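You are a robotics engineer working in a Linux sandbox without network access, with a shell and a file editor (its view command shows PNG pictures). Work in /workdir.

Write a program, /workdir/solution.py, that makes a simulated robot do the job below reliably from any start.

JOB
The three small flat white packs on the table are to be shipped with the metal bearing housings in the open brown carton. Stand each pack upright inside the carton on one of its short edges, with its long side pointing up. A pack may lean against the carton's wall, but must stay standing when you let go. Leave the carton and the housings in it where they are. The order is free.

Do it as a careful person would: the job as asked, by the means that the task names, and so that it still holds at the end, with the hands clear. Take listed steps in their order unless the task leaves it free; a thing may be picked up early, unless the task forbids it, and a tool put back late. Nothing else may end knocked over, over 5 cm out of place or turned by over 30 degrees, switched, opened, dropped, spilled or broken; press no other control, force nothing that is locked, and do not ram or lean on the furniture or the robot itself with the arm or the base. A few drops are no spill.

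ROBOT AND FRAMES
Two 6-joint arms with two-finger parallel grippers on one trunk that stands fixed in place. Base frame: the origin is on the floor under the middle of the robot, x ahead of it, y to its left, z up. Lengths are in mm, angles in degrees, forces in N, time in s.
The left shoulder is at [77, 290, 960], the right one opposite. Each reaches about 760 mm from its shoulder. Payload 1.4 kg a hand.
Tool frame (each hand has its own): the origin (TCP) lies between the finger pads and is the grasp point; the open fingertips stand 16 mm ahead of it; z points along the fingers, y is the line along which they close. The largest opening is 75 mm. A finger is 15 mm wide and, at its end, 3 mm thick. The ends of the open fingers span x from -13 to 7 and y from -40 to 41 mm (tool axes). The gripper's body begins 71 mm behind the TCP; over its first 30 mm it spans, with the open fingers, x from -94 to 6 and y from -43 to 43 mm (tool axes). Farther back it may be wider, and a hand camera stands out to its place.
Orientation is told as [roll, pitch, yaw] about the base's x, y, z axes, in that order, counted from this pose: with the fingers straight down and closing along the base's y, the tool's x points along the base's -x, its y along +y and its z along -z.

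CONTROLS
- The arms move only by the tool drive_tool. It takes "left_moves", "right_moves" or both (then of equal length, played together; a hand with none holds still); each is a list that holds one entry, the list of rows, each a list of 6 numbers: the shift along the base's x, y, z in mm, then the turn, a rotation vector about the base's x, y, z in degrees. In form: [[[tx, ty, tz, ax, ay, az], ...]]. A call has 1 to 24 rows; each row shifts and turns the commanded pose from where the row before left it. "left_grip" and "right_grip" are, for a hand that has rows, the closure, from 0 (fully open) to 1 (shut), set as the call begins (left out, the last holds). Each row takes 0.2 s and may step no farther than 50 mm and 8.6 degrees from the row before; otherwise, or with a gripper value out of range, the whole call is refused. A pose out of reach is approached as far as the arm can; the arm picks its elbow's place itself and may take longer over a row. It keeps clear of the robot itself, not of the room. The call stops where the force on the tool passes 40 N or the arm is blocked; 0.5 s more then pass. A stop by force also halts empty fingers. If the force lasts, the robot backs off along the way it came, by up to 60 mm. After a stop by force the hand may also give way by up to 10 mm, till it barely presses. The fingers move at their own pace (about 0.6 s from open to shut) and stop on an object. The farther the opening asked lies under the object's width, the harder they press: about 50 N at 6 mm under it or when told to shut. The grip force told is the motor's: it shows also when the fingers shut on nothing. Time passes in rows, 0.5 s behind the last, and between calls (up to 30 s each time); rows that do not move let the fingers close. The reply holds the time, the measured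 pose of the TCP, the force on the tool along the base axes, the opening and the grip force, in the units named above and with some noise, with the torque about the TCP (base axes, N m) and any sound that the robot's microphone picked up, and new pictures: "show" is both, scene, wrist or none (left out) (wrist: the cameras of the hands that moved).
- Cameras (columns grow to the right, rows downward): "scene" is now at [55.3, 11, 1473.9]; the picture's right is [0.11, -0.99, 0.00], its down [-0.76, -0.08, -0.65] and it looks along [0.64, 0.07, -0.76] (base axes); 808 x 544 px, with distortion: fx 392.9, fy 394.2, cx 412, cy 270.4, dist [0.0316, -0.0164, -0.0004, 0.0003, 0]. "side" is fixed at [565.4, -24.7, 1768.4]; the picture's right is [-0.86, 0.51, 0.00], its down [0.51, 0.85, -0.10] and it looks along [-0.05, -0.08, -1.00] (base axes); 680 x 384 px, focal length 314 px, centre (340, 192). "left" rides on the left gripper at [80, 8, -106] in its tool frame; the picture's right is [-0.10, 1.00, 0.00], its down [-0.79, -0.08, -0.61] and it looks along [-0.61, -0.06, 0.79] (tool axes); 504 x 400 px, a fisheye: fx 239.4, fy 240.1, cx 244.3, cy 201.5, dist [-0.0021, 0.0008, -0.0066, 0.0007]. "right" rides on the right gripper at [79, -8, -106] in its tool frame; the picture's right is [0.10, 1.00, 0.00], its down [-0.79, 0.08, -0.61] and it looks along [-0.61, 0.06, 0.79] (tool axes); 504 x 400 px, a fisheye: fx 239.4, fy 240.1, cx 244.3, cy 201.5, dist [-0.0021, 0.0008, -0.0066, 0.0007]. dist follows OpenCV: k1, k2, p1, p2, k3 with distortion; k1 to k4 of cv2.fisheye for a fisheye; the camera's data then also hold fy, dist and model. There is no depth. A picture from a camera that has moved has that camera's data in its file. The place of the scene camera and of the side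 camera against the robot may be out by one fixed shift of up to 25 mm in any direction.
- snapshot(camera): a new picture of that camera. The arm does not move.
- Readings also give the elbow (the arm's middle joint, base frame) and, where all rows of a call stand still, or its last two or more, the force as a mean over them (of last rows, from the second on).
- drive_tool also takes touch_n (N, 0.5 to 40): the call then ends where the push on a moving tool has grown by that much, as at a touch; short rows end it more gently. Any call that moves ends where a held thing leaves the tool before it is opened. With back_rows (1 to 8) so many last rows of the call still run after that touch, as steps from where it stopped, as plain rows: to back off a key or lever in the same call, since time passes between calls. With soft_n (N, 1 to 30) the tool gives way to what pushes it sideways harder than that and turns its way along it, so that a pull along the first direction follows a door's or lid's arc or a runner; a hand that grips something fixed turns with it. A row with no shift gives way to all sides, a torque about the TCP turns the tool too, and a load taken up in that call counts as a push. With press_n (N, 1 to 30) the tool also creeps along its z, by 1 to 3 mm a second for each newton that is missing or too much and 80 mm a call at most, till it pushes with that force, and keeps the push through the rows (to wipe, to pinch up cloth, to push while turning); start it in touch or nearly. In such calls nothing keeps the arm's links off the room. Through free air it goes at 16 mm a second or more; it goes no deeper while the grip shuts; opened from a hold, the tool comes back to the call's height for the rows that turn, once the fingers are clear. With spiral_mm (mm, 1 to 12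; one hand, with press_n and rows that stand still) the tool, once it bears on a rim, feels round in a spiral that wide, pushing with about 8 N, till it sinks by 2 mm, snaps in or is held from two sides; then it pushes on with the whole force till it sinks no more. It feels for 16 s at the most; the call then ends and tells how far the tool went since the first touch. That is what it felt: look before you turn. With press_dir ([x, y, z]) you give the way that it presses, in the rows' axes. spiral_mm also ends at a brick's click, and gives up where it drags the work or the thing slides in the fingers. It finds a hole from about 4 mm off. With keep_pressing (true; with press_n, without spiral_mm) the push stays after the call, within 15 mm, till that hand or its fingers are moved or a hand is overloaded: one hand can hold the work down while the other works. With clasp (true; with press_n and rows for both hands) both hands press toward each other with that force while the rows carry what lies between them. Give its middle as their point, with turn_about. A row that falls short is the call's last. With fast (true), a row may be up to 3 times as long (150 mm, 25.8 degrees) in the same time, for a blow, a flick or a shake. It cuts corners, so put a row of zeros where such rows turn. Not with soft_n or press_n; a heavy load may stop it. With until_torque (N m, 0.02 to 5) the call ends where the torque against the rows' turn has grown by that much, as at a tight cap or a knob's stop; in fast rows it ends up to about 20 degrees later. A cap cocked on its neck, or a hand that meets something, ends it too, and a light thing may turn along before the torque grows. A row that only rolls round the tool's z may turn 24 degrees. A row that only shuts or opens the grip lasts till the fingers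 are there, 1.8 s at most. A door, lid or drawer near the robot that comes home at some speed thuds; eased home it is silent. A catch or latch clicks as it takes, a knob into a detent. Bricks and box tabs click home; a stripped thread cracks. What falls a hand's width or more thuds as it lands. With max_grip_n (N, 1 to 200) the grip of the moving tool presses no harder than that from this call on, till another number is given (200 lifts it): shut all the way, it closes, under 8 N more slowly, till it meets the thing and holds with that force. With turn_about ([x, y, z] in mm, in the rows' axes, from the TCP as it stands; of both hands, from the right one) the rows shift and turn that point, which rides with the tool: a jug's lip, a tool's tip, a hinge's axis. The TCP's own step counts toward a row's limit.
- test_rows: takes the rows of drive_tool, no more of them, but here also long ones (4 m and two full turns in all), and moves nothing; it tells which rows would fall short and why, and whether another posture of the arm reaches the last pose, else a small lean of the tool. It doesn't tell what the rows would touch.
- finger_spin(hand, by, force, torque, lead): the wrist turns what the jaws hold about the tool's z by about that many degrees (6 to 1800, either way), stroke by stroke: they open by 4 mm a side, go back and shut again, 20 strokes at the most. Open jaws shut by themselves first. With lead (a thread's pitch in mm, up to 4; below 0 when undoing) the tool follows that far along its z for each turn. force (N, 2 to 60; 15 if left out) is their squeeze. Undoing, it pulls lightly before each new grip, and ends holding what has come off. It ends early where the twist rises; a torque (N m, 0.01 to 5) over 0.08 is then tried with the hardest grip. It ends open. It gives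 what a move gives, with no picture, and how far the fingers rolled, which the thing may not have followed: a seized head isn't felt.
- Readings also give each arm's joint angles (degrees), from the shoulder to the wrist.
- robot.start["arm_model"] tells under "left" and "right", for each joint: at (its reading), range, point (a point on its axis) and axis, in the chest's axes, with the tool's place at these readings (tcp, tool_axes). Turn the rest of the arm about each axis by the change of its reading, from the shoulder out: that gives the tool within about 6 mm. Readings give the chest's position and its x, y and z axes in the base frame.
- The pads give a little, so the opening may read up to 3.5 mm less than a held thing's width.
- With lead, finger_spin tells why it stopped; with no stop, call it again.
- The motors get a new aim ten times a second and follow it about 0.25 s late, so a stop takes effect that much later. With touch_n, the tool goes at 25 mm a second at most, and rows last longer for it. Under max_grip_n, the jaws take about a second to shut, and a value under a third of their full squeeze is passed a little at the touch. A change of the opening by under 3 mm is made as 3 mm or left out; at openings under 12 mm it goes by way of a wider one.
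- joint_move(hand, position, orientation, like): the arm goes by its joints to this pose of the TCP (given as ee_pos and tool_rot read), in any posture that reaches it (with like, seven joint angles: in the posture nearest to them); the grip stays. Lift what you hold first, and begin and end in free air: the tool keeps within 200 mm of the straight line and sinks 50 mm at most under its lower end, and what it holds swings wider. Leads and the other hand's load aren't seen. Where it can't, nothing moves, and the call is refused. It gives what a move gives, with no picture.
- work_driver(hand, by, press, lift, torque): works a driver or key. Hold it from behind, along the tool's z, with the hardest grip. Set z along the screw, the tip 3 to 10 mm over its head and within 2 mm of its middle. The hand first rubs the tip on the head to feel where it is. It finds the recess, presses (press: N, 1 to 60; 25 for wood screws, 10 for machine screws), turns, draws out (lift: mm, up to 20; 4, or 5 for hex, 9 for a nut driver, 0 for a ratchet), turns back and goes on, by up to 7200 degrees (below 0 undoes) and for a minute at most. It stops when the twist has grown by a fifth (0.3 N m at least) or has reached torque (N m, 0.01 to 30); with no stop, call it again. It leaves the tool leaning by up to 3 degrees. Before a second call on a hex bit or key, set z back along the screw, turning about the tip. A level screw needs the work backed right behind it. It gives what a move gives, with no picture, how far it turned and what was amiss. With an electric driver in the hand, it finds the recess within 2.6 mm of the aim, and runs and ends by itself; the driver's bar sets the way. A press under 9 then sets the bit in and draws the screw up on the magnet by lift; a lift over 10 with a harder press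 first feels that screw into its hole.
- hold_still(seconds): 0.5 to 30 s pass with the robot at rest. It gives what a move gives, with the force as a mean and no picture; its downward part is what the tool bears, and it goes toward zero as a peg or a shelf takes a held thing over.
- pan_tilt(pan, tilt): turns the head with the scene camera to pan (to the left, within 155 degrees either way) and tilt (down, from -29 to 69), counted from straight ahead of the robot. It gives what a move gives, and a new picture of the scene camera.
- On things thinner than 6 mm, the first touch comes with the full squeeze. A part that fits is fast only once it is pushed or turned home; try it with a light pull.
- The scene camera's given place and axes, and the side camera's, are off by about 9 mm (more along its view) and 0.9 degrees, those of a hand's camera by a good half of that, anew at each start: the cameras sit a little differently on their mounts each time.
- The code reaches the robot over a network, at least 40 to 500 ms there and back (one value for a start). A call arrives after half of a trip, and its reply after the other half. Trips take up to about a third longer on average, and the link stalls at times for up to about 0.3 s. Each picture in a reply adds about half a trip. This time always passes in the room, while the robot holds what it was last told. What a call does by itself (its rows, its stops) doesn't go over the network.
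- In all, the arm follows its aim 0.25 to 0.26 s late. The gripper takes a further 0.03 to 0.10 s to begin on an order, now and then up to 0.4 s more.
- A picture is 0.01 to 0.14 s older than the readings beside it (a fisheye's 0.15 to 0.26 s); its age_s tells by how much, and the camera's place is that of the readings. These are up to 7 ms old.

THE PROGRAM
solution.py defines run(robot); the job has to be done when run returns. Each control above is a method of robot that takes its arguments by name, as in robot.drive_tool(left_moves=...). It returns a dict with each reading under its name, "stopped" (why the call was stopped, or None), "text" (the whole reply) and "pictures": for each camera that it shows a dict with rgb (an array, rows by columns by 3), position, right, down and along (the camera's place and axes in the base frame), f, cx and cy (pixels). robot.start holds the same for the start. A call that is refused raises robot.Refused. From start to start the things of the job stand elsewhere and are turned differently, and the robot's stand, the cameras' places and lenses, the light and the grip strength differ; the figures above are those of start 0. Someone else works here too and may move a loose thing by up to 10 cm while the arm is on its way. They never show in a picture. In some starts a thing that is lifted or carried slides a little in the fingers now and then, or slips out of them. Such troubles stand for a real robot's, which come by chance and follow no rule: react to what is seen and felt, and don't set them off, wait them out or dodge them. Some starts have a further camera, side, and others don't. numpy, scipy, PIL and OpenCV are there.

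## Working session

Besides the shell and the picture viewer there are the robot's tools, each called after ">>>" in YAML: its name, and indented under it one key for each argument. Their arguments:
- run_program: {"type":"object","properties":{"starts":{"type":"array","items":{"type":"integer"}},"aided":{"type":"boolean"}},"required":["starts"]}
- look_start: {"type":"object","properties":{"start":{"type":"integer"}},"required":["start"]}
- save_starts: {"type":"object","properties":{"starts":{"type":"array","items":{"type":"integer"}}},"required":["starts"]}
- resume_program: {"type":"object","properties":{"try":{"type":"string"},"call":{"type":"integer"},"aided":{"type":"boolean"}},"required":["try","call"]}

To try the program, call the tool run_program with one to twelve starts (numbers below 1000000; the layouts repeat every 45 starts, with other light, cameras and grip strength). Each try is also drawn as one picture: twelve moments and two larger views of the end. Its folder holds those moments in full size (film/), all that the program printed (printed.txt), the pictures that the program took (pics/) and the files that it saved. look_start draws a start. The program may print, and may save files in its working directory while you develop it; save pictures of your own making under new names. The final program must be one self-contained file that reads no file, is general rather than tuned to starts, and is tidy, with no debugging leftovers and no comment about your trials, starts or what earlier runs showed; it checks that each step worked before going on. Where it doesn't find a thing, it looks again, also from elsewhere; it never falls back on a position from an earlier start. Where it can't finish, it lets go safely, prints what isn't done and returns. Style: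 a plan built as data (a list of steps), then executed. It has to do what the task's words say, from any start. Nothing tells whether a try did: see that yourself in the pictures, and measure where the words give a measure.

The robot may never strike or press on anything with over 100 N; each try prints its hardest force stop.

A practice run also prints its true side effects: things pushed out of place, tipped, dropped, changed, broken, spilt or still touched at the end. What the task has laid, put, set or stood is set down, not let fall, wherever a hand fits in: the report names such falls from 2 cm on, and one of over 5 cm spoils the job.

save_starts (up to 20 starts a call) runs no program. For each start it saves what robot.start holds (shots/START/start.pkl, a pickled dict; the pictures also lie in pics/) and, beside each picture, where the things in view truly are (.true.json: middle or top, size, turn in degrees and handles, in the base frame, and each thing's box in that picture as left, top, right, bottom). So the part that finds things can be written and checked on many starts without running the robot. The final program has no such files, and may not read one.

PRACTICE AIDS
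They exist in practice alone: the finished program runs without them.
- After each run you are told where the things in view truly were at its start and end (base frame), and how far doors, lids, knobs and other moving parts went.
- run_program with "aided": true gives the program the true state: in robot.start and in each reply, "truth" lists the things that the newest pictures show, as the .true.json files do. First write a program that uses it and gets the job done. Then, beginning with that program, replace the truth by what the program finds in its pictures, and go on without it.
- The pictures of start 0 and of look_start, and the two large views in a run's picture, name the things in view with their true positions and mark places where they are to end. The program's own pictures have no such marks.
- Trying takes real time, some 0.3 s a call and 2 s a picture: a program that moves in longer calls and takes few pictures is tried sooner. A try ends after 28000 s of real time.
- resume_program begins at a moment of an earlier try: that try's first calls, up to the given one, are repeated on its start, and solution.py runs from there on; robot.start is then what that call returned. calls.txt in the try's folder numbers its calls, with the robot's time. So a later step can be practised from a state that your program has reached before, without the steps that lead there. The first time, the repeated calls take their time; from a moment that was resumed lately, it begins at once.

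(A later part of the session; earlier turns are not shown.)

```bash
cd /workdir && cat lib/h_plan.py
```

```text
# ----------------------------------------------------------------------------- choosing the moves

FINGERTIP = shift([7, 0, 16])
TAKE, LET_GO = 66.0, 59.0                # the openings at which a pack is taken, and let go in the carton
CREEP = 4.0                              # how far a pack creeps out of the pads while it is turned between them
SWAY = 10.0                              # degrees by which a pack leans off the wall while its foot slides down it
OVER_RIM = RIM - FLOOR + 17
LEAST_TILT = 26.0                        # a pack that is gripped with less tilt cannot be turned upright at once
SPOTS = shift([(0, 0, 8), (20, 0, 8), (-20, 0, 8), (0, 12, 8), (0, -12, 8)])   # where a pack may be pressed on
ALL = np.s_[:]


def put(tool, part, target):
    """The tool, shifted so that a part that it carries lies at the target."""
    return shift(place(target) - place(tool @ part)) @ tool


def sift(options, arm, way, *needs):
    """Keeps the options whose way is in reach and meets each need: stages, opening, blocks, least and ample room.

    Ways cost more if they are tight, near the joints' limits, or near poses at which a step has failed."""
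    way = np.array(way)
    spare = arm.reach(way).min(0)
    keep, cost = spare > 3.5, options.cost + np.maximum(14 - spare, 0) ** 2 / 16
    for stages, opening, blocks, least, ample in needs:
        clear = room(way[stages][:, keep], opening, blocks).min(0)
        cost[keep] += 0.7 * np.maximum(ample - clear, 0)
        keep[keep] = clear > least
    near = keep & (way[..., 0, 3].min(0) < 400)
    keep[near] = room(way[:, near], 75, TRUNK).min(0) > 18
    options, way = options[keep], way[:, keep]
    options.cost = cost[keep]
    for pose in arm.setbacks:
        apart = np.maximum(distance(way, pose), distance(way @ arm.lens, pose @ arm.lens)).min(0)
        options.cost = options.cost + 8 * np.maximum(1 - apart / 80, 0)
    return options


def grip_way(pack, o):
    """From hovering to the grip across the pack's width, near one end."""
    tool = pack @ turn(Z, o.end) @ shift(PINCH + CREEP * X) @ turn(X, o.lean) @ turn(Y, -o.tilt) @ DOWN @ inv(PAD)
    return [shift(up * Z) @ tool @ shift(-back * Z) for up, back in ((50, 45), (18, 40), (10, 18), (0, 0))]


def grips(options, arm, pack_of, blocks, tilts, leans=(0,)):
    """The options with a grip added. The more the tool is tilted, the less the pack has to swing later."""
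    o = options.times(end=(0, 180), tilt=tilts, lean=leans)
    o.cost = o.cost + np.where(o.tilt < LEAST_TILT, 24 - o.tilt / 6, ((44 - o.tilt) / 8) ** 2) + abs(o.lean) / 2
    way = grip_way(pack_of(o), o)
    return sift(o, arm, way + [shift(30 * Z) @ way[-1]], (np.s_[:1], 75, blocks, 12, 18), (np.s_[1:], TAKE, blocks, 5, 13))


def plan_grip(arm, pack, blocks):
    return grips(choices(), arm, lambda o: pack, blocks, np.arange(0, 49, 4), (-4, 0, 4)).cheapest()


def drag_way(arm, pack, move, o):
    """From hovering to the shut fingers' tips on the pack, along the move and up again."""
    tool = turn(Z, bearing(arm.hand, pack) + o.aside) @ turn(Y, -o.tilt) @ turn(Z, o.roll) @ DOWN
    return [put(tool, FINGERTIP, shift(share * move + up * Z) @ pack @ SPOTS[o.spot])
            for share, up in ((0, 45), (0, 0), (0.25, 0), (0.5, 0), (0.75, 0), (1, 0), (1, 45))]


def presses(arm, pack, blocks):
    """The ways in which an arm can set its fingertips on a pack: on their ends, or on the side of one."""
    o = choices(aside=range(-45, 46, 15), tilt=range(4, 71, 3), roll=range(-105, 106, 15), spot=range(len(SPOTS)))
    o.cost = (o.tilt / 20) ** 2 + abs(o.roll) / 60 + abs(o.aside) / 30 + 3 * (o.spot > 0)
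    o = o[(o.tilt < 35) | (abs(o.roll) >= 75)]
    o = sift(o, arm, drag_way(arm, pack, 0 * X, o)[:2], (np.s_[1:], 0, [TABLE_BLOCK], 12.5, 0), (ALL, 0, blocks, 5, 18))
    return o.cheapest_of(o.aside * 100 + o.tilt, 4)


def plan_drag(arm, pressers, pack, blocks, table):
    """A move that draws the pack to where the arm can grip it, and a way for an arm to press on it meanwhile."""
    def move_of(o):
        return place(turn(Z, o.toward) @ shift(vector(o.length, 0, 0)))

    o = choices(length=np.arange(20, 361, 20), toward=np.arange(0, 360, 15))
    o.cost = 7 + o.length / 30
    sweep = np.array([shift(share * move_of(o)) @ pack for share in np.linspace(0.1, 1, 10)])
    least = min(pack_room(pack, blocks), 14)
    o = o[(pack_room(sweep, blocks).min(0) > least - 1) & (table.margin(sweep[-1]) > min(table.margin(pack), 45) - 1)]
    o = grips(o, arm, lambda o: shift(move_of(o)) @ pack, blocks, (8, 28, 36, 44))
    starts = [(presser, presses(presser, pack, blocks)) for presser in pressers]
    for target in o.cheapest_of(o.length * 360 + o.toward).in_order()[:25]:
        for presser, press in starts:
            press = sift(press, presser, drag_way(presser, pack, move_of(target), press)[2:], (ALL, 0, blocks, 9, 14))
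            if len(press):
                return types.SimpleNamespace(cost=target.cost, move=move_of(target), grip=target, arm=presser,
                                             press=press.cheapest())
    return None


def plan_handover(giver, tilt, taker, blocks, table):
    """A place on the table at which one arm can lay a pack down and an arm can grip it well."""
    def pack_of(o):
        return on_table(o.x, o.y, o.yaw, PACK[2] / 2)

    o = choices(x=np.arange(280, 700, 30), y=np.arange(-600, 601, 30), yaw=np.arange(0, 360, 15))
    o = o[table.margin(pack_of(o)) > 60]
    o = o[pack_room(pack_of(o), blocks) > 25]
    o = sift(o, giver, grip_way(pack_of(o), types.SimpleNamespace(end=0, lean=0, tilt=tilt)), (ALL, 75, blocks, 16, 0))
    o.cost = o.cost + np.maximum(100 - table.margin(pack_of(o)), 0) / 20
    best = grips(o, taker, pack_of, blocks, (28, 36, 44)).cheapest()
    return best and types.SimpleNamespace(cost=best.cost, pack=pack_of(best))


def lay_way(held, pack, tilt):
    """From hovering to laying a held pack at a pose. One that hangs steeply is turned flat about its heel."""
    rest = swing_of(held) + tilt - 90
    tool = pack @ inv(swung(held, rest))
    way = [put(tool, swung(held, share * rest) @ HEEL, pack @ HEEL) for share in (0, 0.33, 0.67, 1)]
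    return [shift(35 * Z) @ way[0]] + way


def pivot_way(carton, held, swing, o):
    """Leads the pack's foot against the outside of a wall, till the pack has turned to `swing` between the pads.

    The foot rises a little all the while, so that the wall never pushes along the pack."""
    frame = wall_frame(carton, o.wall, o.along) @ shift([-WALL, 0, RIM - FLOOR]) @ turn(X, o.tip)
    way = []
    for share, clear, depth in ((0, 28, 20), (0, 10, 42), (0, 0, 42), (0.25, 0, 36), (0.5, 0, 31), (0.75, -1, 27),
                                (1, -4, 25), (1, 14, 20), (1, 22, -20)):
        tilt = (1 - share) * o.tilt + share * (o.extra - swing)
        part = swung(held, share * (swing_of(held) - swing)) @ TOE
        way.append(put(frame @ turn(Y, -tilt) @ DOWN, part, frame @ shift([-clear, 0, -depth])))
    return way


def plan_pivot(arm, carton, held, swing, blocks, table):
    o = choices(wall=range(4), along=np.arange(-72, 73, 24), tip=np.arange(-48, 49, 12), tilt=np.arange(-24, 61, 8),
                extra=(0, 12, 24))
    rise = swing_of(held) + o.tilt
    o.cost = (np.maximum(rise - 40, 0) / 10) ** 2 + (o.tip / 24) ** 2 + o.extra / 10 + abs(o.along) / 72
    o = o[((o.wall % 2 == 1) | (abs(o.along) < 30)) & (rise < 78) & (rise >= o.extra) & (o.extra - swing < 62)]
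    o = o[arm.reach(pivot_way(carton, held, swing, o)[-1]) > 3.5]
    way = pivot_way(carton, held, swing, o)
    o.cost = o.cost + abs(arm.angles(way[0])[..., 5]) / 60 + np.clip(80 - table.margin(way[0] @ held), 0, 80) / 16
    others = blocks + [TABLE_BLOCK]
    o = sift(o, arm, way, (np.s_[::2], 50, [carton_block(carton)], 7, 0), (np.s_[::4], 50, others, 16, 22))
    return o[pack_room(np.array(pivot_way(carton, held, swing, o))[:2] @ held, others).min(0) > 12].cheapest()


def slot_swing(o):
    """The swing at which the pack ends leaning off the wall by `rest` while the tool leans toward it by `lean`."""
    return -o.lean - o.rest


def slot_pose(arm, carton, o, held, off, up, sway=0):
    """The tool, with the pack's heel `off` from the wall and its lowest corner `up` over the floor."""
    up = np.maximum(up, o.drop)
    frame, tip, rise = wall_frame(carton, o.wall, o.along), np.radians(o.tip), up - o.drop
    outward = np.cross(unit(place(frame) - shoulder(arm.hand)), Z)
    tool = turn(outward, o.arch * rise / (OVER_RIM - o.drop)) @ frame @ turn(X, o.tip) @ turn(Y, sway - o.lean) @ DOWN
    side = -PACK[1] / 2 * np.sign(tip) * (1 - np.cos(tip)) - o.slope * rise * np.tan(tip)
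    return put(tool, held @ HEEL, frame @ shift(vector(off, side, up + PACK[1] / 2 * abs(np.sin(tip)))))


def slot_way(arm, carton, o, held):
    """Over the rim, down with the foot along the wall into the gap beside the housings, upright, to the floor, out.

    The way out starts straight up, so that a pack which was held on a corner settles back on its edge."""
    sway = np.maximum(SWAY - o.rest, 0)
    off = np.maximum(5.5 - o.rest / 4 - o.drop / 4, 0)
    stages = ((o.inward, OVER_RIM, sway), (0.7 * o.inward, 100, sway), (0.4 * o.inward, 75, sway), (3, 52, sway),
              (o.drop / 9 - 4, 34, sway), (o.drop / 12 - 3, 9, sway), (off, 9, 0), (off, 0, 0))
    way = [slot_pose(arm, carton, o, held, *stage) for stage in stages]
    frame = wall_frame(carton, o.wall, o.along)
    return way + [frame @ shift(vector(-22 * np.tan(np.radians(o.lean)), o.tip / 4, 22)) @ inv(frame) @ way[-1]]


def walls_of(carton):
    return [Block(carton_middle(carton), CARTON / 2 + [20, 20, 0], 0.0, WALL + 20)]


def find_slots(arm, carton, press):
    """For each place along the walls, the gentlest way for the arm to stand a pack there."""
    def way_of(o):
        return np.array(slot_way(arm, carton, o, held_at(slot_swing(o))))

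    walls = walls_of(carton)
    o = choices(wall=range(4), along=np.arange(-72, 73, 6), tip=np.arange(-30, 31, 6), lean=np.arange(-4, 37, 2),
                rest=(3, 7, 11, 16, 21), drop=(0, 9, 16, 26, 35))
    o.cost = (o.tip / 10) ** 2 + ((o.lean - 6) / 12) ** 2 + ((o.rest - 3) / 4) ** 2 + (o.drop / 7) ** 2
    o.cost = o.cost + (abs(o.tip) > 26) * (4 + o.drop / 2)
    o = o[((o.wall % 2 == 1) | (abs(o.along) < 40)) & (slot_swing(o) < 0)].times(arch=(0,), slope=(0,), inward=(0,))
    o = o[arm.reach(slot_pose(arm, carton, o, held_at(slot_swing(o)), 0, o.drop)) > 3.5]
    o = o.cheapest_of(o.wall * 1000 + o.along, 800)
    o = sift(o, arm, way_of(o)[5:], (np.s_[2:3], LET_GO, walls, 2, 0), (np.s_[:1], 50, walls, 0, 0),
             (np.s_[2:], LET_GO, press + [TABLE_BLOCK], 8, 18))
    o = o.cheapest_of(o.wall * 1000 + o.along, 20).times(arch=(0, 10, 20, 30, 40), slope=(0, 0.5, 1), inward=(14, 28))
    o.cost = o.cost + o.arch / 40 + o.inward / 100
    o = o[arm.reach(way_of(o)).min(0) > 3.5]
    o = o.cheapest_of(o.wall * 1000 + o.along, 60)
    way = way_of(o)
    clear = np.minimum(room(way[:5], 50, walls + press).min(0) + 2, pack_room(way[:3] @ held_at(slot_swing(o)), walls).min(0))
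    o.cost = o.cost + np.maximum(10 - clear, 0) / 4 + 3 * np.maximum(4 - clear, 0)
    o = o[clear > 2]
    return o.cheapest_of(o.wall * 1000 + o.along).times(hand=(arm.hand,))


def slot_gap(slots, housings):
    """The width of the free floor along the wall at each slot, as far as the housings have been seen."""
    width = np.full(len(slots), 20.0)
    frames = inv(wall_frame(np.eye(4), slots.wall, slots.along))
    for x, y in housings:
        corners = carry(frames, box_corners(HOUSING / 2) + [x, y, 0])
        beside = (corners[..., 1].min(-1) < PACK[1] / 2 + 2) & (corners[..., 1].max(-1) > -PACK[1] / 2 - 2)
        width = np.where(beside, np.minimum(width, corners[..., 0].min(-1)), width)
    return width


def slots_fit(arms, carton, slots, packs):
    """Which slots stay open beside each of the standing packs."""
    held = held_at(slot_swing(slots))
    ways = np.array([slot_way(arms[hand], carton, slots, held) for hand in SIDE])
    way = np.where((slots.hand == "left")[:, None, None], *ways)
    carried = np.concatenate([way[[3, 7]] @ held, [standing_pose(carton, slots)]])
    return np.array([(room(way[7], LET_GO, [pack_block(pack)]) > 7) & (room(way[3], 50, [pack_block(pack)]) > 7)
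                     & (pack_room(carried, [pack_block(pack)]).min(0) > 8) for pack in packs], bool).reshape(len(packs), len(slots))


def assign(slots, fits, orders):
    """The best of the orders, with a slot for each of its packs.

    An order lists, for each pack, what it costs either hand to get hold of it."""
    best = (np.inf, None, [])
    for name, costs in orders.items():
        picks = np.ix_(*[np.arange(len(slots))] * len(costs))
        total = sum((slots.cost + (1.2 - 0.1 * n) * np.where(slots.hand == "left", *cost))[i]
                    for n, (cost, i) in enumerate(zip(costs, picks)))
        total = total + sum(300.0 * ~fits[i, j] for i, j in itertools.combinations(picks, 2))
        if total.size and total.min() < best[0]:
            best = (total.min(), name, [slots[[i]].cheapest() for i in np.unravel_index(total.argmin(), total.shape)])
    return best[1:]


def push_way(carton, slot, o):
    """Leads the shut fingers' tips down behind a pack that leans inward, toward the wall, and out again."""
    frame, behind = wall_frame(carton, slot.wall, slot.along), slot.out + PACK[2] + 14
    tool = frame @ turn(X, o.tip) @ turn(Y, -o.lean) @ DOWN
    return [put(tool, FINGERTIP, frame @ shift([off, 0, up])) for off, up in
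            ((behind, OVER_RIM + 15), (behind, 85), (behind, 54), (behind - 12, 56), (PACK[2] + 6, 60), (34, 85))]


def plan_push(arm, carton, slot, press):
    o = choices(tip=np.arange(-36, 37, 6), lean=np.arange(-8, 37, 4))
    o.cost = (o.tip / 20) ** 2 + (o.lean / 20) ** 2
    return sift(o, arm, push_way(carton, slot, o), (ALL, 0, walls_of(carton) + press, 2, 6)).cheapest()


def plan_view(arm, carton, points, blocks, away_from=(), facing=Z):
    """A tool pose well above the things from which the camera sees most of the points, from near."""
    middle = shift([*np.mean(points, axis=0)[:2], TABLE])
    o = choices(out=np.arange(-210, 91, 30), aside=(-100, -50, 0, 50, 100), up=(250, 290, 330, 370),
                tilt=range(0, 49, 12), lean=(-16, 0, 16), roll=(-90, -45, 0, 45, 90))
    frame = middle @ turn(Z, bearing(arm.hand, middle))
    o.tool = put(frame @ turn(Y, -o.tilt) @ turn(X, o.lean) @ turn(Z, o.roll) @ DOWN, arm.mount(),
                 frame @ shift(vector(o.out, o.aside, o.up)))
    o.cost = o.up / 100 + abs(o.roll) / 180 + abs(o.lean) / 32 + np.hypot(o.out, o.aside) / 200
    o = o[o.tool[:, 2, 3] > RIM + 45]
    o = sift(o, arm, [o.tool], (ALL, 75, blocks, 45, 0))
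    if arm.held is not None:
        o = o[pack_room(o.tool @ arm.held, blocks) > 35]
    if not len(o):
        raise Trouble(f"the {arm.hand} hand's camera cannot get near enough")
    cameras = o.tool @ arm.mount()
    sight = unit(np.mean(points, axis=0) - place(cameras))
    o.cost = o.cost - 20 * shows(arm.view, cameras, carton, points).mean(-1) - 10 * np.minimum(-sight @ facing, 0.4)
    o.cost = o.cost + 20 * np.maximum(0.85 - (sight * cameras[:, :3, 2]).sum(-1), 0)
    for pose in away_from:
        o.cost = o.cost + np.maximum(70 - distance(o.tool, pose), 0) / 5
    return o.cheapest().tool


def lifted(arm, pose):
    """Joint angles for a pose and for poses above it, with the arm more or less drawn in."""
    o = choices(up=(0, 22, 50, 90, 140, 200), back=(0, -45, 50, 110))
    poses = shift(carry(turn(Z, bearing(arm.hand, pose)), vector(-o.back, 0, o.up))) @ pose
    return np.vstack([arm.angles(pose), np.clip(arm.angles(poses[1:]), LIMITS[0] + 12, LIMITS[1] - 12)])


def plan_travel(arm, goal, blocks, table):
    """Poses on the way to a goal in free air.

    The arm lifts at either end, as far as it takes to keep well clear, and carries a pack low over the table if it can."""
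    def leg(a, b):
        way = tool_pose(arm.hand, np.linspace(a, b, 2 + int(abs(b - a).max() / 2.5)))
        clear = np.minimum(room(way, arm.opening, blocks), room(way, arm.opening, TRUNK) + 6)
        astray = 0
        if arm.held is not None:
            packs = way @ arm.held
            clear = np.minimum(clear, 1.5 * pack_room(packs, blocks))
            astray = np.mean(3 * (table.margin(packs) < 40) + np.maximum(packs[:, 2, 3] - RIM - 60, 0) / 40)
        tightness = np.maximum(36 - np.minimum(clear[1:], clear[:-1]), 0) ** 3 / 400
        return abs(b - a).max() * (1 + astray + tightness.mean()), clear

    firsts, lasts = lifted(arm, arm.tool()), lifted(arm, goal)
    ups, downs = [leg(firsts[0], q) for q in firsts], [leg(q, lasts[0]) for q in lasts]
    least = min(14, ups[0][1][0] - 3, downs[0][1][0] - 3)
    best = (np.inf, None)
    for i, j in sorted(np.ndindex(len(ups), len(downs)), key=lambda pair: ups[pair[0]][0] + downs[pair[1]][0]):
        if ups[i][0] + downs[j][0] + abs(firsts[i] - lasts[j]).max() < best[0]:
            costs, clear = zip(ups[i], leg(firsts[i], lasts[j]), downs[j])
            if sum(costs) < best[0] and np.concatenate(clear).min() > least:
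                best = (sum(costs), [tool_pose(arm.hand, q) for q, n in ((firsts[i], i), (lasts[j], j)) if n])
    if best[1] is None:
        raise Trouble(f"there is no clear way for the {arm.hand} arm")
    return best[1] + [goal]
```

```bash
cd /workdir && cat lib/i_job.py
```

```text
# ----------------------------------------------------------------------------- the steps of the job

PACKS = 3
LIGHT_GRIP, FIRM_GRIP = 5.0, 9.0         # N; in the light one a pack can turn between the pads
UPRIGHT = 13.0                           # the farthest that an upright pack's top is off the wall
HOME = {hand: shift([260, 450 * side, 1000]) @ DOWN for hand, side in SIDE.items()}


class Job:
    """What is known of the table, and the steps that work on it. A step raises Trouble unless it has worked."""

    def __init__(self, robot):
        self.belief = Belief()
        self.head = Head(robot, self.belief)
        self.arms = {hand: Arm(robot, hand, self.belief) for hand in SIDE}
        self.lying = {}                  # poses of the packs on the table, by number
        self.standing = []               # the slots in which packs have been stood
        self.housings = []
        self.mistakes = []               # what looked like a pack from afar, and not from near
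        self.rolls = []
        self.table = None
        self.press = []                  # blocks that cover the press at the back of the table

    @property
    def carton(self):
        return carton_pose(self.belief)

    def loose_things(self, *but):
        packs = [pack_block(pack) for number, pack in self.lying.items() if number not in but]
        return packs + [Block(on_table(*middle, 0, 24), 24 * Z, radius) for middle, radius in self.rolls]

    def beside_carton(self, *but):
        return self.loose_things(*but) + self.press

    def blocks(self, *but):
        return self.beside_carton(*but) + ([] if self.table is None else [carton_block(self.carton)])

    def loaded(self):
        """The arm that holds a pack, if any."""
        return next((arm for arm in self.arms.values() if arm.held is not None), None)

    def upright(self):
        return sum(slot.checked for slot in self.standing)

    def hide_carton(self, view):
        view.hide(carry(carton_middle(self.carton), filled(box_corners(CARTON / 2))), 2)

    # ---- moving about

    def travel(self, arm, goal):
        for _ in range(2):
            arm.way_out = []
            arm.swing(*plan_travel(arm, goal, self.blocks() + [TABLE_BLOCK], self.table))
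            if distance(arm.tool(), goal) < 20:
                arm.settle(goal, within=6)
                return
            arm.anchor()
        arm.fail("did not get where it should", goal)

    def back_out(self, arm):
        way, arm.way_out = arm.way_out, []
        if way:
            arm.glide(*way)

    def park(self, arm):
        self.back_out(arm)
        if arm.held is None and distance(arm.tool(), HOME[arm.hand]) > 60:
            self.travel(arm, HOME[arm.hand])

    def make_way(self, arm):
        self.park(self.arms[OTHER[arm.hand]])

    # ---- looking

    def missing(self):
        """How many packs are neither standing, nor held, nor surely seen on the table."""
        known = [slot for slot in self.standing if slot.found] + [p for p in self.lying.values() if not self.doubts(p)]
        return PACKS - len(known) - bool(self.loaded())

    def note_packs(self, view):
        """Adds the packs that a picture shows on the table, and keeps the likeliest."""
        self.hide_carton(view)
        cards, wanted = list(self.lying.values()), self.missing() + sum(not self.doubts(p) for p in self.lying.values())
        for card in find_cards(view):
            if within_reach(place(card)) and all(distance(card, other) > 45 for other in cards):
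                cards.append(card)
        self.lying = dict(enumerate(sorted(cards, key=self.doubts)[:wanted]))

    def survey(self):
        """Finds the carton, the packs and what else is on the table, with the head turned several ways if need be."""
        for arm in self.arms.values():
            self.park(arm)
        if self.loaded():
            self.belief.loosen("carton", [30, 30, 8])
            self.measure_carton(self.loaded(), 110)
            return
        self.lying, view = {}, None
        for gaze in ((), (0, 55), (-25, 52), (25, 52), (0, 42)):
            picture = self.head.look(*gaze)
            if self.place_carton(picture):
                view = picture
                self.note_packs(view)
                if not self.missing():
                    break
        if view is None:
            raise Trouble("the carton is not to be seen")
        self.rolls = find_rolls(view)
        if not self.standing:
            self.table = Table(view, self.footprints())
            self.press = press_blocks(self.table.press_face(self.footprints())) or self.press

    def footprints(self):
        blocks = self.loose_things() + [carton_block(self.carton)]
        return np.vstack([carry(block.pose, box_corners(block.half + block.rounding / 2)) for block in blocks])

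    def search_table(self):
        """Looks around the carton with the hands' cameras for packs that the head has not seen."""
        for x, y in ((130, 90), (130, -90), (-60, 220), (-60, -220)):
            if not self.missing() or self.loaded():
                return
            points = place(self.carton) + vector(*np.mgrid[x - 60:x + 61:30, y - 90:y + 91:30].reshape(2, -1), PACK[2])
            arm = self.arms["left" if points[:, 1].mean() > 0 else "right"]
            self.make_way(arm)
            arm.open_to(75)
            self.travel(arm, plan_view(arm, self.carton, points, self.blocks()))
            self.note_packs(arm.look())

    def doubts(self, card):
        """How many reasons there are to think that a white patch is no pack."""
        return sum(distance(card, other) < 35 for other in self.mistakes) + (distance(card, self.carton) > 450)

    def place_carton(self, view):
        if "carton" in self.belief.slots and see_carton(self.head, view):
            return True
        carton = find_carton(view)
        if carton is None:
            return False
        known = heading(self.carton) if "carton" in self.belief.slots else 0.0
        self.belief.start("carton", [*place(carton)[:2], known + (heading(carton) - known + 90) % 180 - 90], [30, 30, 5])
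        see_carton(self.head, view, 14)
        return True

    def measure_carton(self, arm, radius):
        """Measures the carton from two places, and returns the poses from which it has looked."""
        outline = carry(carton_middle(self.carton), filled(box_corners(CARTON / 2)[1::2], 3))
        seen, tried = 0, []
        while seen < 2 and len(tried) < 5:
            blocks = [carton_block(shift(25 * Z) @ self.carton), *self.press]
            tried.append(plan_view(arm, self.carton, outline, blocks, tried))
            self.travel(arm, tried[-1])
            seen += see_carton(arm, arm.look(), 25 if seen else radius) > 0
        if not seen:
            raise Trouble(f"the {arm.hand} hand's camera does not find the carton")
        return tried

    def orient(self, arm):
        """Learns from the carton how far the arm is from its readings, and where the housings lie."""
        if arm.oriented:
            return
        self.make_way(arm)
        arm.knows_tips = see_fingertips(arm)
        tried = self.measure_carton(arm, 70)
        arm.oriented = True
        floor = carry(self.carton, vector(*np.mgrid[-95:96:19, -55:56:22].reshape(2, -1), PLATE))
        if not len(self.housings):
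            self.housings = find_housings(self.look_into_carton(arm, floor, tried), self.carton)

    def look_into_carton(self, arm, points, away_from=(), facing=Z):
        self.travel(arm, plan_view(arm, self.carton, points, self.blocks(), away_from, facing))
        view = arm.look()
        self.sight_carton(arm, view)
        return view

    def sight_carton(self, arm, view):
        """Measures the carton, searching farther and farther for it, and tells whether it is seen."""
        if see_carton(arm, view) or see_carton(arm, view, 20):
            return True
        self.belief.loosen("carton", [15, 15, 4])
        return see_carton(arm, view, 50) > 0

    def sight_pack(self, arm, number, radius):
        """Measures a lying pack from the hand's camera; it has to be within `radius` of where it is expected."""
        view = arm.look()
        self.hide_carton(view)
        if not see_pack(arm, view, radius):
            self.mistakes.append(self.lying[number])
            arm.fail("does not see the pack where it was")
        self.lying[number] = pack_pose(self.belief)
        return self.lying[number]

    def approach(self, arm, number, hover):
        """Goes to a pose over a pack, and measures the pack and, if need be, the fingertips."""
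        self.travel(arm, hover)
        self.belief.start("pack", [*place(self.lying[number])[:2], heading(self.lying[number])], [12, 12, 6])
        pack = self.sight_pack(arm, number, 110)
        arm.knows_tips = arm.knows_tips or see_fingertips(arm)
        return pack

    def sight_held(self, arm):
        """Measures the carton and, if it hangs in view, the pack in the fingers."""
        view = arm.look()
        if swing_of(arm.held) < 20:
            held = see_held(arm, view)
            if held is None:
                raise Trouble("the pack does not hang in the fingers as it should")
            arm.held = held
        if not self.sight_carton(arm, view):
            arm.fail("does not see the carton where it was")

    def line_up(self, arm, pose_of):
        """Goes to a pose that depends on where the carton and the held pack are, and measures both from there."""
        for _ in range(3):
            self.travel(arm, pose_of())
            self.sight_held(arm)
            if distance(arm.tool(), pose_of()) < 12:
                return
        arm.fail("cannot line up with the carton")

    def sight_standing(self, arm, slot):
        """Measures a pack in the carton, from up to three places."""
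        arm.open_to(75)
        arm.look()
        tried, slot.found = [], False
        while len(tried) < 3:
            pack = standing_pose(self.carton, slot)
            view = self.look_into_carton(arm, carry(pack, box_corners([15, 30, 8]) + [-20, 0, 0]), tried, pack[:3, 2])
            seen = see_standing(view, self.carton, slot)
            if seen:
                slot.along, slot.out, slot.found = slot.along + seen[0], seen[1], True
                return
            tried.append(arm.tool())
        raise Trouble("no pack is seen standing where it was put")

    # ---- handling

    def drag(self, taker, number):
        """Draws a pack over the table to where an arm can grip it."""
        plan = plan_drag(taker, self.pressers(taker), self.lying[number], self.blocks(number), self.table)
        if not plan:
            raise Trouble("there is no way to draw the pack nearer")
        arm = plan.arm
        self.make_way(arm)
        arm.open_to(75)
        goal = place(self.lying[number]) + plan.move
        expected = self.lying[number]
        pack = self.approach(arm, number, drag_way(arm, expected, plan.move, plan.press)[0])
        if distance(pack, expected) > 30:
            raise Trouble("the pack has been moved")
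        arm.open_to(0)
        way = drag_way(arm, pack, goal - place(pack), plan.press)
        arm.way_out = [way[0]]
        for up in (22, 3):
            arm.glide(shift(up * Z) @ way[1])
            arm.settle(shift(up * Z) @ way[1], 2)
        depth = np.clip(0.6 * plan.press.tilt - 2, 12, 27)
        pressing = shift(-depth * (Z + 0.6 * way[1][:3, 2] * [1, 1, 0])) @ way[1:-1]
        arm.glide(pressing[0], pace=0.1)
        arm.way_out = [way[-1]]
        arm.glide(*pressing[1:], pace=0.14)
        self.lying[number] = shift(goal - place(pack)) @ pack
        self.back_out(arm)
        arm.open_to(75)
        self.belief.start("pack", [*place(self.lying[number])[:2], heading(pack)], [12, 12, 6])
        self.sight_pack(arm, number, 45)

    def pressers(self, taker):
        return taker, self.arms[OTHER[taker.hand]]

    def grip(self, arm, number):
        """Takes a pack across its width, near one end, and lifts it."""
        self.make_way(arm)
        arm.open_to(75)
        for attempt in range(4):
            plan = plan_grip(arm, self.lying[number], self.blocks(number))
            if not plan:
                arm.fail("has no way to grip the pack")
            hover = grip_way(self.lying[number], plan)[0]
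            if attempt and row_share(step_between(arm.tool(), hover)) < 1.0:
                break
            self.approach(arm, number, hover)
        arm.way_out = [hover]
        arm.open_to(TAKE)
        for stage in (1, 2):
            pose = grip_way(self.lying[number], plan)[stage]
            arm.glide(pose)
            arm.settle(pose, 3)
            self.sight_pack(arm, number, 20)
        pack = self.lying[number]
        pose = grip_way(pack, plan)[-1]
        arm.glide(shift(1.5 * Z) @ pose, pace=0.25)
        if arm.settle(pose) > 5:
            arm.fail("does not get down to the pack", pose)
        arm.squeeze = LIGHT_GRIP
        arm.drive([], rest=8, grip=1)
        if abs(arm.opening - PACK[1]) > 4:
            arm.open_to(TAKE)
            arm.fail("missed the pack")
        held = inv(arm.tool()) @ pack @ turn(Z, plan.end)
        arm.held, arm.squeeze = put(held_at(swing_of(held)), np.eye(4), shift(place(held) * [1, 0, 1])), FIRM_GRIP
        del self.lying[number]
        arm.way_out = [shift(30 * Z) @ pose]
        self.back_out(arm)

    def lay_down(self, arm, taker, number):
        """Lays the held pack on the table where an arm can grip it well."""
        tilt = min(90 - swing_of(arm.held), 48)
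        plan = plan_handover(arm, tilt, taker, self.blocks(), self.table)
        if not plan:
            raise Trouble("there is no place to lay the pack down")
        way = lay_way(arm.held, plan.pack, tilt)
        self.travel(arm, way[0])
        arm.way_out, arm.squeeze = way[:1], LIGHT_GRIP
        arm.glide(*way[1:], pace=0.25)
        if arm.settle(way[-1], 2) > 10:
            arm.fail("cannot get the pack down to the table")
        arm.open_to(75)
        self.lying[number] = plan.pack
        arm.way_out = grip_way(plan.pack, types.SimpleNamespace(end=0, lean=0, tilt=tilt))[2::-1]
        self.back_out(arm)

    def pivot(self, arm, swing):
        """Turns the held pack between the pads, against the carton's outside, till it hangs as the slot needs."""
        for aim in (swing - 4, swing - 10, swing - 14, None):
            if swing_of(arm.held) < swing + 3:
                return
            if aim is None:
                arm.fail("cannot turn the pack between its pads")
            plan = plan_pivot(arm, self.carton, arm.held, aim, self.beside_carton(), self.table)
            if not plan:
                raise Trouble("there is no place to turn the pack upright")
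            self.line_up(arm, lambda: pivot_way(self.carton, arm.held, aim, plan)[-1])
            way = pivot_way(self.carton, arm.held, aim, plan)
            self.travel(arm, way[0])
            arm.way_out, arm.squeeze = way[-2:], LIGHT_GRIP
            for poses in (way[1:3], way[3:5], way[5:7]):
                arm.glide(*poses, pace=0.4)
                arm.settle(poses[-1], 3)
            arm.held, arm.squeeze = swung(arm.held, swing_of(arm.held) - aim), FIRM_GRIP
            self.back_out(arm)
            self.sight_held(arm)

    def lower(self, arm, slot):
        """Lets the pack down along the wall into the gap beside the housings, and lets go once it is down."""
        self.line_up(arm, lambda: slot_way(arm, self.carton, slot, arm.held)[0])
        if swing_of(arm.held) > slot_swing(slot) + 5:
            raise Trouble("the pack has turned in the fingers")
        way = slot_way(arm, self.carton, slot, arm.held)
        arm.settle(way[0], 3)
        arm.way_out = way[2::-1]
        arm.glide(*way[1:4], pace=0.4)
        if arm.settle(way[3], 2) > 7:
            arm.fail("is held up on its way into the carton")
        see_carton(arm, arm.look())
        arm.held, arm.squeeze = swung(arm.held, min(swing_of(arm.held) - slot_swing(slot), 0)), LIGHT_GRIP
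        way = slot_way(arm, self.carton, slot, arm.held)
        arm.way_out = way[3::-1]
        for pose, tries, leeway in zip(way[4:8], (2, 2, 2, 1), (6, 6, 6, 10)):
            arm.glide(pose, pace=0.2)
            arm.settle(pose, 1.5, tries)
            if place(arm.tool())[2] - place(pose)[2] > leeway:
                arm.fail("cannot get the pack down to the carton's floor")
        arm.open_to(LET_GO)
        slot.out, slot.found, slot.checked = 4.0, True, False
        self.standing.append(slot)
        arm.way_out = [way[1], way[0]]
        arm.glide(way[8], pace=0.15)
        self.back_out(arm)

    def push_upright(self, arm, slot):
        """Pushes the top of a pack that leans inward back toward the wall."""
        plan = plan_push(arm, self.carton, slot, self.press)
        if not plan:
            raise Trouble("there is no way to push the pack upright")
        self.travel(arm, push_way(self.carton, slot, plan)[0])
        see_carton(arm, arm.look())
        arm.open_to(0)
        way = push_way(self.carton, slot, plan)
        arm.way_out = [way[5], way[0]]
        for pose in way[1:5]:
            arm.glide(pose, pace=0.25)
            arm.settle(pose, 2, 2)
        self.back_out(arm)

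    def check(self, slot):
        """Makes sure that a pack stands upright in its slot."""
        arm, slot.checked = self.arms[slot.hand], False
        self.make_way(arm)
        self.sight_standing(arm, slot)
        for _ in range(2):
            if slot.out > UPRIGHT:
                self.push_upright(arm, slot)
                self.sight_standing(arm, slot)
        if slot.out > UPRIGHT:
            raise Trouble("the pack does not stay upright")
        slot.checked = True

    def confirm_slot(self, slot):
        if not slots_fit(self.arms, self.carton, choices(**{name: [value] for name, value in vars(slot).items()
                                                             if name != "cost"}), self.standing_poses()).all():
            raise Trouble("a pack stands too near the place that was meant for the next one")

    def standing_poses(self):
        return [standing_pose(self.carton, slot, slot.out) for slot in self.standing]
```

```bash
cd /workdir && cat lib/j_run.py exp/k2.py t57.py t58.py
```

```text
# ----------------------------------------------------------------------------- the plan

Step = collections.namedtuple("Step", "what action arguments")
HANDOVER, NO_WAY = 22.0, 100.0           # costs
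IN_HAND = PACKS                          # the number of a pack that is held while the plan is made
ROUNDS = 14


def grip_step(job, arm, number):
    return Step(f"grip the pack with the {arm.hand} hand", job.grip, (arm, number))


def handover_steps(job, giver, taker, number):
    return [Step(f"lay the pack down for the {taker.hand} hand", job.lay_down, (giver, taker, number)),
            grip_step(job, taker, number)]


def check_step(job, slot):
    return Step("check that the pack stands", job.check, (slot,))


def routes(job, number, gone):
    """For each hand, what it costs to get a pack well into it once the packs `gone` are away, and the steps."""
    if number == IN_HAND:
        arm = job.loaded()
        found = {hand: (HANDOVER, handover_steps(job, arm, taker, number)) for hand, taker in job.arms.items()}
        if swing_of(arm.held) < 0 or plan_pivot(arm, job.carton, arm.held, -20, job.beside_carton(), job.table):
            found[arm.hand] = (0.0, [])
        return found
    found, pack, blocks = {hand: [] for hand in SIDE}, job.lying[number], job.blocks(number, *gone)
    for hand, arm in job.arms.items():
        grip, steps = plan_grip(arm, pack, blocks), [grip_step(job, arm, number)]
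        cost = grip.cost if grip else NO_WAY
        drag = cost > 9 and plan_drag(arm, job.pressers(arm), pack, blocks, job.table)
        if drag and drag.cost < cost:
            cost, grip, steps = drag.cost, drag.grip, [Step("draw the pack nearer", job.drag, (arm, number))] + steps
        for taker in job.arms.values():
            if taker is arm and grip and grip.tilt >= LEAST_TILT:
                found[hand].append((cost, steps))
            else:
                found[taker.hand].append((cost + HANDOVER * (taker is not arm),
                                          steps + handover_steps(job, arm, taker, number)))
    return {hand: min(ways, key=lambda way: way[0]) for hand, ways in found.items()}


def open_slots(job):
    """The places at which either hand can still stand a pack; tight ones cost more."""
    left, right = (vars(find_slots(arm, job.carton, job.press)) for arm in job.arms.values())
    slots = Choices(**{name: np.concatenate([left[name], right[name]]) for name in left})
    slots.cost = slots.cost + (20 - slot_gap(slots, job.housings)) ** 2 + 2 * (slots.wall % 2 == 0)
    return slots[slots_fit(job.arms, job.carton, slots, job.standing_poses()).all(0)]


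def plan_looking(job):
    survey = Step("survey the table", job.survey, ())
    orient = [Step(f"orient the {hand} arm", job.orient, (arm,)) for hand, arm in job.arms.items() if not arm.oriented]
    return [survey, *orient, *([survey] if orient else []), Step("look for hidden packs", job.search_table, ())]


def plan_packing(job):
    """The steps that stand the packs which are left, in the order and at the places that are easiest."""
    first = (IN_HAND,) if job.loaded() else ()
    if not first and not job.lying:
        return [check_step(job, slot) for slot in job.standing]
    route = functools.cache(lambda number, gone: routes(job, number, gone))
    orders = {order: [route(number, frozenset(order[:n])) for n, number in enumerate(order)]
              for order in (first + rest for rest in itertools.permutations(job.lying))}
    slots = open_slots(job)
    order, slots = assign(slots, slots_fit(job.arms, job.carton, slots, standing_pose(job.carton, slots)),
                          {order: [[way[hand][0] for hand in SIDE] for way in ways] for order, ways in orders.items()})
    if not order:
        raise Trouble("there is no place left in the carton that a hand can reach")
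    plan = []
    for way, slot in zip(orders[order], slots):
        arm = job.arms[slot.hand]
        plan += [Step("confirm that the next place is free", job.confirm_slot, (slot,)), *way[slot.hand][1],
                 Step("turn the pack upright", job.pivot, (arm, slot_swing(slot))),
                 Step("stand the pack in the carton", job.lower, (arm, slot)), check_step(job, slot)]
    return plan + [check_step(job, slot) for slot in job.standing + slots[:-1]]


def plan_closing(job):
    """Lays down a pack that is still held, and takes both hands clear."""
    arm = job.loaded()
    plan = [Step("back out", job.back_out, (arm,)), Step("lay the pack down", job.lay_down, (arm, arm, IN_HAND))]
    return (plan if arm else []) + [Step(f"park the {hand} arm", job.park, (arm,)) for hand, arm in job.arms.items()]


def execute(plan):
    for step in plan:
        print(step.what)
        step.action(*step.arguments)


def attempt(job, *planners):
    """Makes and executes the plans in turn, and tells whether all their steps have worked."""
    try:
        for planner in planners:
            execute(planner(job))
    except (Trouble, ValueError, IndexError, cv2.error) as trouble:
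        print("trouble:", trouble)
        return False
    return True


def run(robot):
    job = Job(robot)
    for _ in range(ROUNDS):
        if attempt(job, plan_looking, plan_packing) and job.upright() >= PACKS:
            break
    for _ in range(3):
        if attempt(job, plan_closing):
            break
    if job.upright() < PACKS:
        print(f"not done: {PACKS - job.upright()} of the {PACKS} packs could not be seen standing upright in the carton")


import pickle,sys,traceback,builtins
np.set_printoptions(precision=1,suppress=True,linewidth=200)
LOG=[]; OUT=[]; JOB=[]
def print(*a,**k):
    if a[0]=='trouble:' and not isinstance(a[1],Trouble): OUT.append(traceback.format_exc()); a=('trouble: EXC',a[1])
    OUT.append(' '.join(str(x) for x in a))
class Spy:
    def __init__(s,robot): s.r=robot; s.start=robot.start; s.shot=None; s.t=0; s.n=0; s.truth={}
    def __getattr__(s,n):
        f=getattr(s.r,n)
        if n=='Refused': return f
        def g(**k):
            r=f(**k); s.n+=1; s.t=r.get('time_s',s.t)
            if r.get('pictures'):
                s.shot=r
                for t in r.get('truth') or []:
                    if t['name']=='open carton': s.truth['c']=t
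            if n in ('drive_tool','joint_move'):
                odd=[l for l in r['text'].split('\n') if not l.startswith(('left_','right_','time_s','chest','head pan')) and 'allow a turn' not in l and l.strip()]
                odd=[l for l in odd if 'so far' not in l]
                if odd:
                    h='left' if 'left_moves' in k or k.get('hand')=='left' else 'right'; print('    TEXT',s.n,' | '.join(odd)[:120],r[h+'_ee_pos'],r[h+'_tool_rot'],r[h+'_contact_force'])
            return r
        return g
def true_carton(robot):
    c=robot.truth['c']; Ct=on_table(*c['centre'][:2],c['yaw'])
    return Ct@turn(Z,180) if abs((heading(JOB[0].carton)-c['yaw']+180)%360-180)>90 else Ct
def truth_text(robot,pose):
    ps=[t for t in (robot.shot.get('truth') or []) if t['name']=='blister pack']
    e=place(inv(JOB[0].carton)@pose); s=f" est(c) {e}"
    if not ps or 'c' not in robot.truth: return s
    p=min(ps,key=lambda t:np.linalg.norm(np.array(t['centre'])-place(pose))); t=place(inv(true_carton(robot))@shift(p['centre']))
    return s+f" true-est {t-e} tilt {p['tilt']}"
def wrap(name,after):
    f=globals()[name]
    def g(*a,**k):
        r=f(*a,**k); after(r,*a); return r
    globals()[name]=g
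def entry(eye,tag):
    j=JOB[0]; B=j.belief
    e=dict(tag=tag,pic=eye.robot.shot['pictures'][getattr(eye,'hand','scene')],truth=eye.robot.shot.get('truth'),cam=eye.camera(),carton=j.carton if 'carton' in B.slots else None,standing=[inv(j.carton)@p for p in j.standing_poses()],step=STEP[0])
    if hasattr(eye,'hand'): e.update(tool=eye.tool(),opening=eye.opening,mount=eye.mount(),held=eye.held,hand=eye.hand)
    if LOG and LOG[-1]['pic'] is e['pic']: e['tag']=LOG[-1]['tag']+' '+tag if tag not in LOG[-1]['tag'] else LOG[-1]['tag']; LOG[-1]={**LOG[-1],**e}
    else: LOG.append(e)
    return LOG[-1]
def a_carton(r,eye,view,*a):
    entry(eye,'c'); s=f"  [{len(LOG)-1}] carton {r:.2f} {a or ''} {eye.belief.of('carton')}"
    if getattr(eye,'held',None) is not None: s+=f" swing {swing_of(eye.held):.1f} pinch {place(inv(eye.held)@PAD)}"+truth_text(eye.robot,eye.tool()@eye.held)
    print(s)
def a_pack(r,arm,view,*a):
    e=entry(arm,'p'); e['pack']=pack_pose(arm.belief); print(f"  [{len(LOG)-1}] pack {r:.2f} {arm.belief.of('pack')}"+truth_text(arm.robot,e['pack']))
HELD=[]
def a_held(r,arm,view,*a):
    entry(arm,'h'); HELD.append(f"{SC[0]:.2f}")
SC=[0]
wrap('search',lambda r,*a:SC.__setitem__(0,r[1]))
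wrap('see_standing',lambda r,view,carton,slot:print(f"  standing {SC[0]:.2f}",np.array(r or 0),truth_text(JOB[0].head.robot,standing_pose(carton,slot))))
wrap('see_carton',a_carton); wrap('see_pack',a_pack); wrap('see_held',a_held)
_sh=Job.sight_held
def sight_held(s,arm):
    b=swing_of(arm.held); HELD.clear(); r=_sh(s,arm); OUT[-1]+=f" (was {b:.0f}; {' '.join(HELD)})"; return r
Job.sight_held=sight_held
wrap('see_fingertips',lambda r,arm:print('  tips',r,arm.belief.of(arm.errors[3])))
wrap('find_housings',lambda r,*a:print('  housings',[tuple(int(v) for v in x) for x in r]))
def short(r): return r and ' '.join(f"{k}={round(float(v),1) if isinstance(v,(int,float,np.number)) else '('+short(v)+')' if isinstance(v,types.SimpleNamespace) else place(v) if np.ndim(v)==2 else getattr(v,'hand',v)}" for k,v in vars(r).items() if k!='grip')
for nm in ('plan_pivot','plan_handover','plan_drag','plan_push'): wrap(nm,lambda r,*a,nm=nm:STEP[0]!='plan' and print('  ',nm,short(r)))
_settle=Arm.settle
def settle(s,pose,*a,**k):
    n=s.robot.n; r=_settle(s,pose,*a,**k); fn=sys._getframe(1).f_code.co_name
    if fn in ('lower','push_upright') or r>6: print(f"    {fn} #{s.robot.n} n{s.robot.n-n} off {step_between(pose,s.tool())[:3]} F {s.force} w {s.opening}")
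    return r
Arm.settle=settle
STEP=['']
def execute(plan):
    for step in plan:
        STEP[0]=step.action.__name__
        if STEP[0] not in ('confirm_slot','park','search_table'): print(f"#{JOB[0].head.robot.n} t{JOB[0].head.robot.t}",step.what,*[short(a) if hasattr(a,'cost') else getattr(a,'hand',a) for a in step.arguments])
        step.action(*step.arguments)
    STEP[0]='plan'
_init=Job.__init__
def init(s,robot): JOB.append(s); _init(s,robot)
Job.__init__=init
_run=run
def run(robot):
    spy=Spy(robot)
    try: _run(spy)
    except Exception: print(traceback.format_exc()); print('trouble: CRASH')
    finally:
        if 'truth' in robot.start:
            spy.pan_tilt(pan=0,tilt=52); seen={}
            for l in LOG[-8:]+[dict(truth=spy.shot.get('truth'))]:
                for t in l['truth'] or []:
                    if t['name']=='blister pack' and l.get('held') is None: seen[tuple(t['centre'])]=t
            print('done',[f"{place(inv(true_carton(spy))@shift(c)).round()} {t['tilt']}" for c,t in seen.items() if abs(place(inv(true_carton(spy))@shift(c))[1])<72 and abs(place(inv(true_carton(spy))@shift(c))[0])<112])
        pickle.dump(LOG[:55],open('log.pkl','wb')); open('log.txt','w').write('\n'.join(OUT)+'\n')
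        builtins.print('\n'.join(l[:130] for l in OUT if l.lower().startswith(('trouble','not done','done'))))
from dev import *
def dataset():
    S=[]
    for f in sorted(glob.glob('runs/03[0-9]_*/drops.pkl')+glob.glob('runs/04[0-9]_*/drops.pkl')):
        for n,V in enumerate(pickle.load(open(f,'rb'))): S.append((f.split('/')[1][4:].replace('start','')+f'.{n}',V[:3]))
    for run,idx in (('031_start101',(14,15,16)),('031_start96',(50,51,52)),('031_start103',(38,39,40))):
        L=pickle.load(open('runs/'+run+'/log.pkl','rb')); S.append((run[9:],[L[i] for i in idx]))
    return S
def views_of(V):
    out=[]
    for l in V:
        v=View(l['pic']); v.pose=V[-1]['carton']@inv(l['carton'])@l['cam']; hide_gripper(v,v.pose@inv(l['mount']),l['opening']); out.append(v)
    return out
def truths(V):
    C=V[-1]['carton']; cs=[t for l in V for t in l['truth'] if t['name']=='open carton']
    T=V[-1].get('true_carton')
    if T is None and cs:
        T=on_table(*cs[0]['centre'][:2],cs[0]['yaw'])
        if abs((heading(C)-cs[0]['yaw']+180)%360-180)>90: T=T@turn(Z,180)
    if T is None: T=C
    ps={tuple(np.round(np.array(t['centre'])/4)):t for l in V for t in l['truth'] if t['name']=='blister pack'}
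    return [(place(inv(T)@shift(t['centre'])),t['tilt']) for t in ps.values()]
if __name__=='__main__':
    for name,V in dataset(): print(name,[(p.round().tolist(),t) for p,t in truths(V) if p[2]>9 or t>5])
from t57 import *
import time
FACES=np.vstack([np.eye(3),-np.eye(3)])
PAIRS=np.array([(a,b) for a,b in itertools.combinations(range(6),2) if (a-b)%3])
MID=(FACES[PAIRS[:,0]]+FACES[PAIRS[:,1]])*PACK/2; ALONG=np.cross(FACES[PAIRS[:,0]],FACES[PAIRS[:,1]])*PACK/2
ENDS=np.concatenate([MID-ALONG,MID+ALONG]); LEN=np.linalg.norm(ALONG,axis=1)*2
EDGE=np.repeat(np.arange(12),np.round(LEN/9).astype(int)); SHARE=np.concatenate([(np.arange(n)+.5)/n for n in np.round(LEN/9).astype(int)]).astype(np.float32)
class Photo:
    def __init__(s,view,middle):
        s.eye=place(view.pose); s.corner=np.r_[middle[:2]-200,TABLE+40]
        px=view.project(s.corner+vector(*np.mgrid[:400,:400][::-1],0))
        s.light=sample(np.log(cv2.GaussianBlur(view.rgb[...,2],(0,0),0.7)+10),px); s.clear=sample(view.clear,px,cv2.INTER_NEAREST)
    def at(s,p): return ((s.eye+(p-s.eye)*(s.corner[2]-s.eye[2])/(p[...,2:]-s.eye[2])-s.corner)[...,:2]).astype(np.float32)
def evidence(ph,poses,width,dark):
    eye=np.einsum('nji,nj->ni',poses[:,:3,:3],ph.eye-place(poses))
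    sees=eye@FACES.T-abs(FACES)@PACK/2
    front=np.clip(sees/np.linalg.norm(eye,axis=1,keepdims=True)*8,0,1)
    shade=front*((0.3+0.7*np.maximum(poses[:,2,:3]@FACES.T,0)) if dark else 1)
    w=(shade[:,PAIRS[:,0]]-shade[:,PAIRS[:,1]]).astype(np.float32)
    e=ph.at(carry(poses,ENDS)); a,d=e[:,:12],e[:,12:]-e[:,:12]; L=np.linalg.norm(d,axis=-1)+1e-6
    n=d[...,::-1]*np.float32([1,-1])/L[...,None]*width
    at=a[:,EDGE]+d[:,EDGE]*SHARE[:,None]; n=n[:,EDGE]
    fall=sample(ph.light,at+n)-sample(ph.light,at-n); w=(w*np.minimum(L/LEN,1))[:,EDGE]*sample(ph.clear,at,cv2.INTER_NEAREST)
    got=np.tanh(K*fall)*np.sign(w)*SGN if dark else np.tanh(16*abs(fall))
    return (abs(w)*got).sum(1),abs(w).sum(1)
K=4;SGN=-1;BIAS=0.4
def find(views,carton,middle,dark,rng):
    P=[Photo(v,middle) for v in views]
    def score(poses,width):
        got,w=np.sum([evidence(p,poses,width,dark) for p in P],0)
        pts=carry(inv(carton)@poses,box_corners(PACK/2)); low=pts[...,2].min(1)
        bad=np.maximum(2-low,0)+np.maximum(low-31,0)+np.maximum(27-pts[...,2].mean(1),0)+np.maximum(abs(pts[...,:2])-CARTON[:2]/2+WALL-1,0).max((1,2)) if dark else np.maximum(abs(low)-2,0)
        return (got-BIAS*w)/len(P)-0.5*bad,got/np.maximum(w,1)
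    N=60000
    R=turn(Z,np.where(rng.random(N)<.5,rng.uniform(0,180,N),90*rng.integers(0,2,N)+rng.normal(0,5,N)))@turn(rng.normal(0,1,(N,3))*rng.choice([3,10,25],(N,1))*(1 if dark else .2))@np.array([np.eye(4),turn(X,90),turn(Y,90)])[rng.integers(0,3,N)]
    half=abs(R[:,:3,:3])@PACK/2
    if dark: xy=np.clip(rng.uniform(-1.15,1.15,(N,2)),-1,1)*(CARTON[:2]/2-WALL-2-half[:,:2]); z=np.maximum(half[:,2]+rng.choice([3,3,11,20,30],N),rng.uniform(28,38,N))
    else: xy=place(inv(carton)@shift(middle))[:2]+rng.uniform(-110,110,(N,2)); z=half[:,2]
    poses=carton@shift(np.c_[xy,z])@R
    for keep,kids,spread,width in ((600,15,4,4.),(300,25,3,3.),(120,40,2,2.2),(40,80,1.2,1.6),(15,150,.7,1.5),(8,150,.4,1.5)):
        s=np.concatenate([score(poses[i:i+5000],width)[0] for i in range(0,len(poses),5000)])
        if len(poses)<N: s=s.reshape(-1,last); i=s.argmax(1)+last*np.arange(len(s)); poses=poses[i]; s=s.max(1)
        poses=np.repeat(poses[np.argsort(-s)[:keep]],kids,0); last=kids
        j=rng.normal(0,spread,(len(poses),6))*(rng.random((len(poses),6))<.6); j[::kids]=0
        poses=poses@shift(j[:,:3]*.8)@turn(j[:,3:]*1.8)
    s,q=score(poses,1.5); i=s.argmax(); return poses[i],s[i],q[i]
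if __name__=='__main__':
  ims=[];lab=[]; rng=np.random.default_rng(0)
  for name,V in dataset():
    if sys.argv[1:] and name not in sys.argv[1:]: continue
    views=views_of(V); C=V[-1]['carton']; T=[(p,t) for p,t in truths(V) if abs(p[0])<112 and abs(p[1])<72]
    if 'drop' in V[0] and (abs(place(inv(C)@V[0]['drop'])[:2])>CARTON[:2]/2).any(): continue
    if not sys.argv[1:] and not T: continue
    for v in views:
        b=v.clear.copy(); v.hide(carry(C,filled(box_corners(CARTON/2-WALL)[1::2]*[1,1,0]+CARTON[2]*Z)),0); v.clear=cv2.erode(b-v.clear,np.ones((5,5),np.uint8))
    cs=[canvas(v,.6) for v in views]; out=name; t=time.time()
    for k in range(len(T)+1):
        p,s,q=find(views,C,place(C),True,rng); e=place(inv(C)@p); tr=min(T,key=lambda t:np.linalg.norm(t[0]-e)) if T else (e,0)
        out+=f" | {s:.1f} {q:.2f} err {np.linalg.norm(tr[0]-e):.0f} tilt {np.degrees(np.arccos(abs(p[2,2]))):.0f}/{min(tr[1],180-tr[1])}"
        for v,c in zip(views,cs): dots(c,v.project(carry(p,(ENDS[:12][EDGE]+(ENDS[12:]-ENDS[:12])[EDGE]*SHARE[:,None]))),[(0,255,0),(0,0,255),(255,0,255),(255,255,0)][k]); v.hide(carry(p,box_corners(PACK/2)),3)
    print(out,f'{(time.time()-t)/(len(T)+1):.1f}s')
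    for v,c in zip(views,cs): ims.append(cv2.getRectSubPix(c,(460,460),tuple(map(float,2*v.project(place(C)+40*Z))))); lab.append(name)
  if sys.argv[1:]: mont(ims,'v/a.png',3 if len(ims)<10 else 6,0.9 if len(ims)<10 else 0.5,lab)
```

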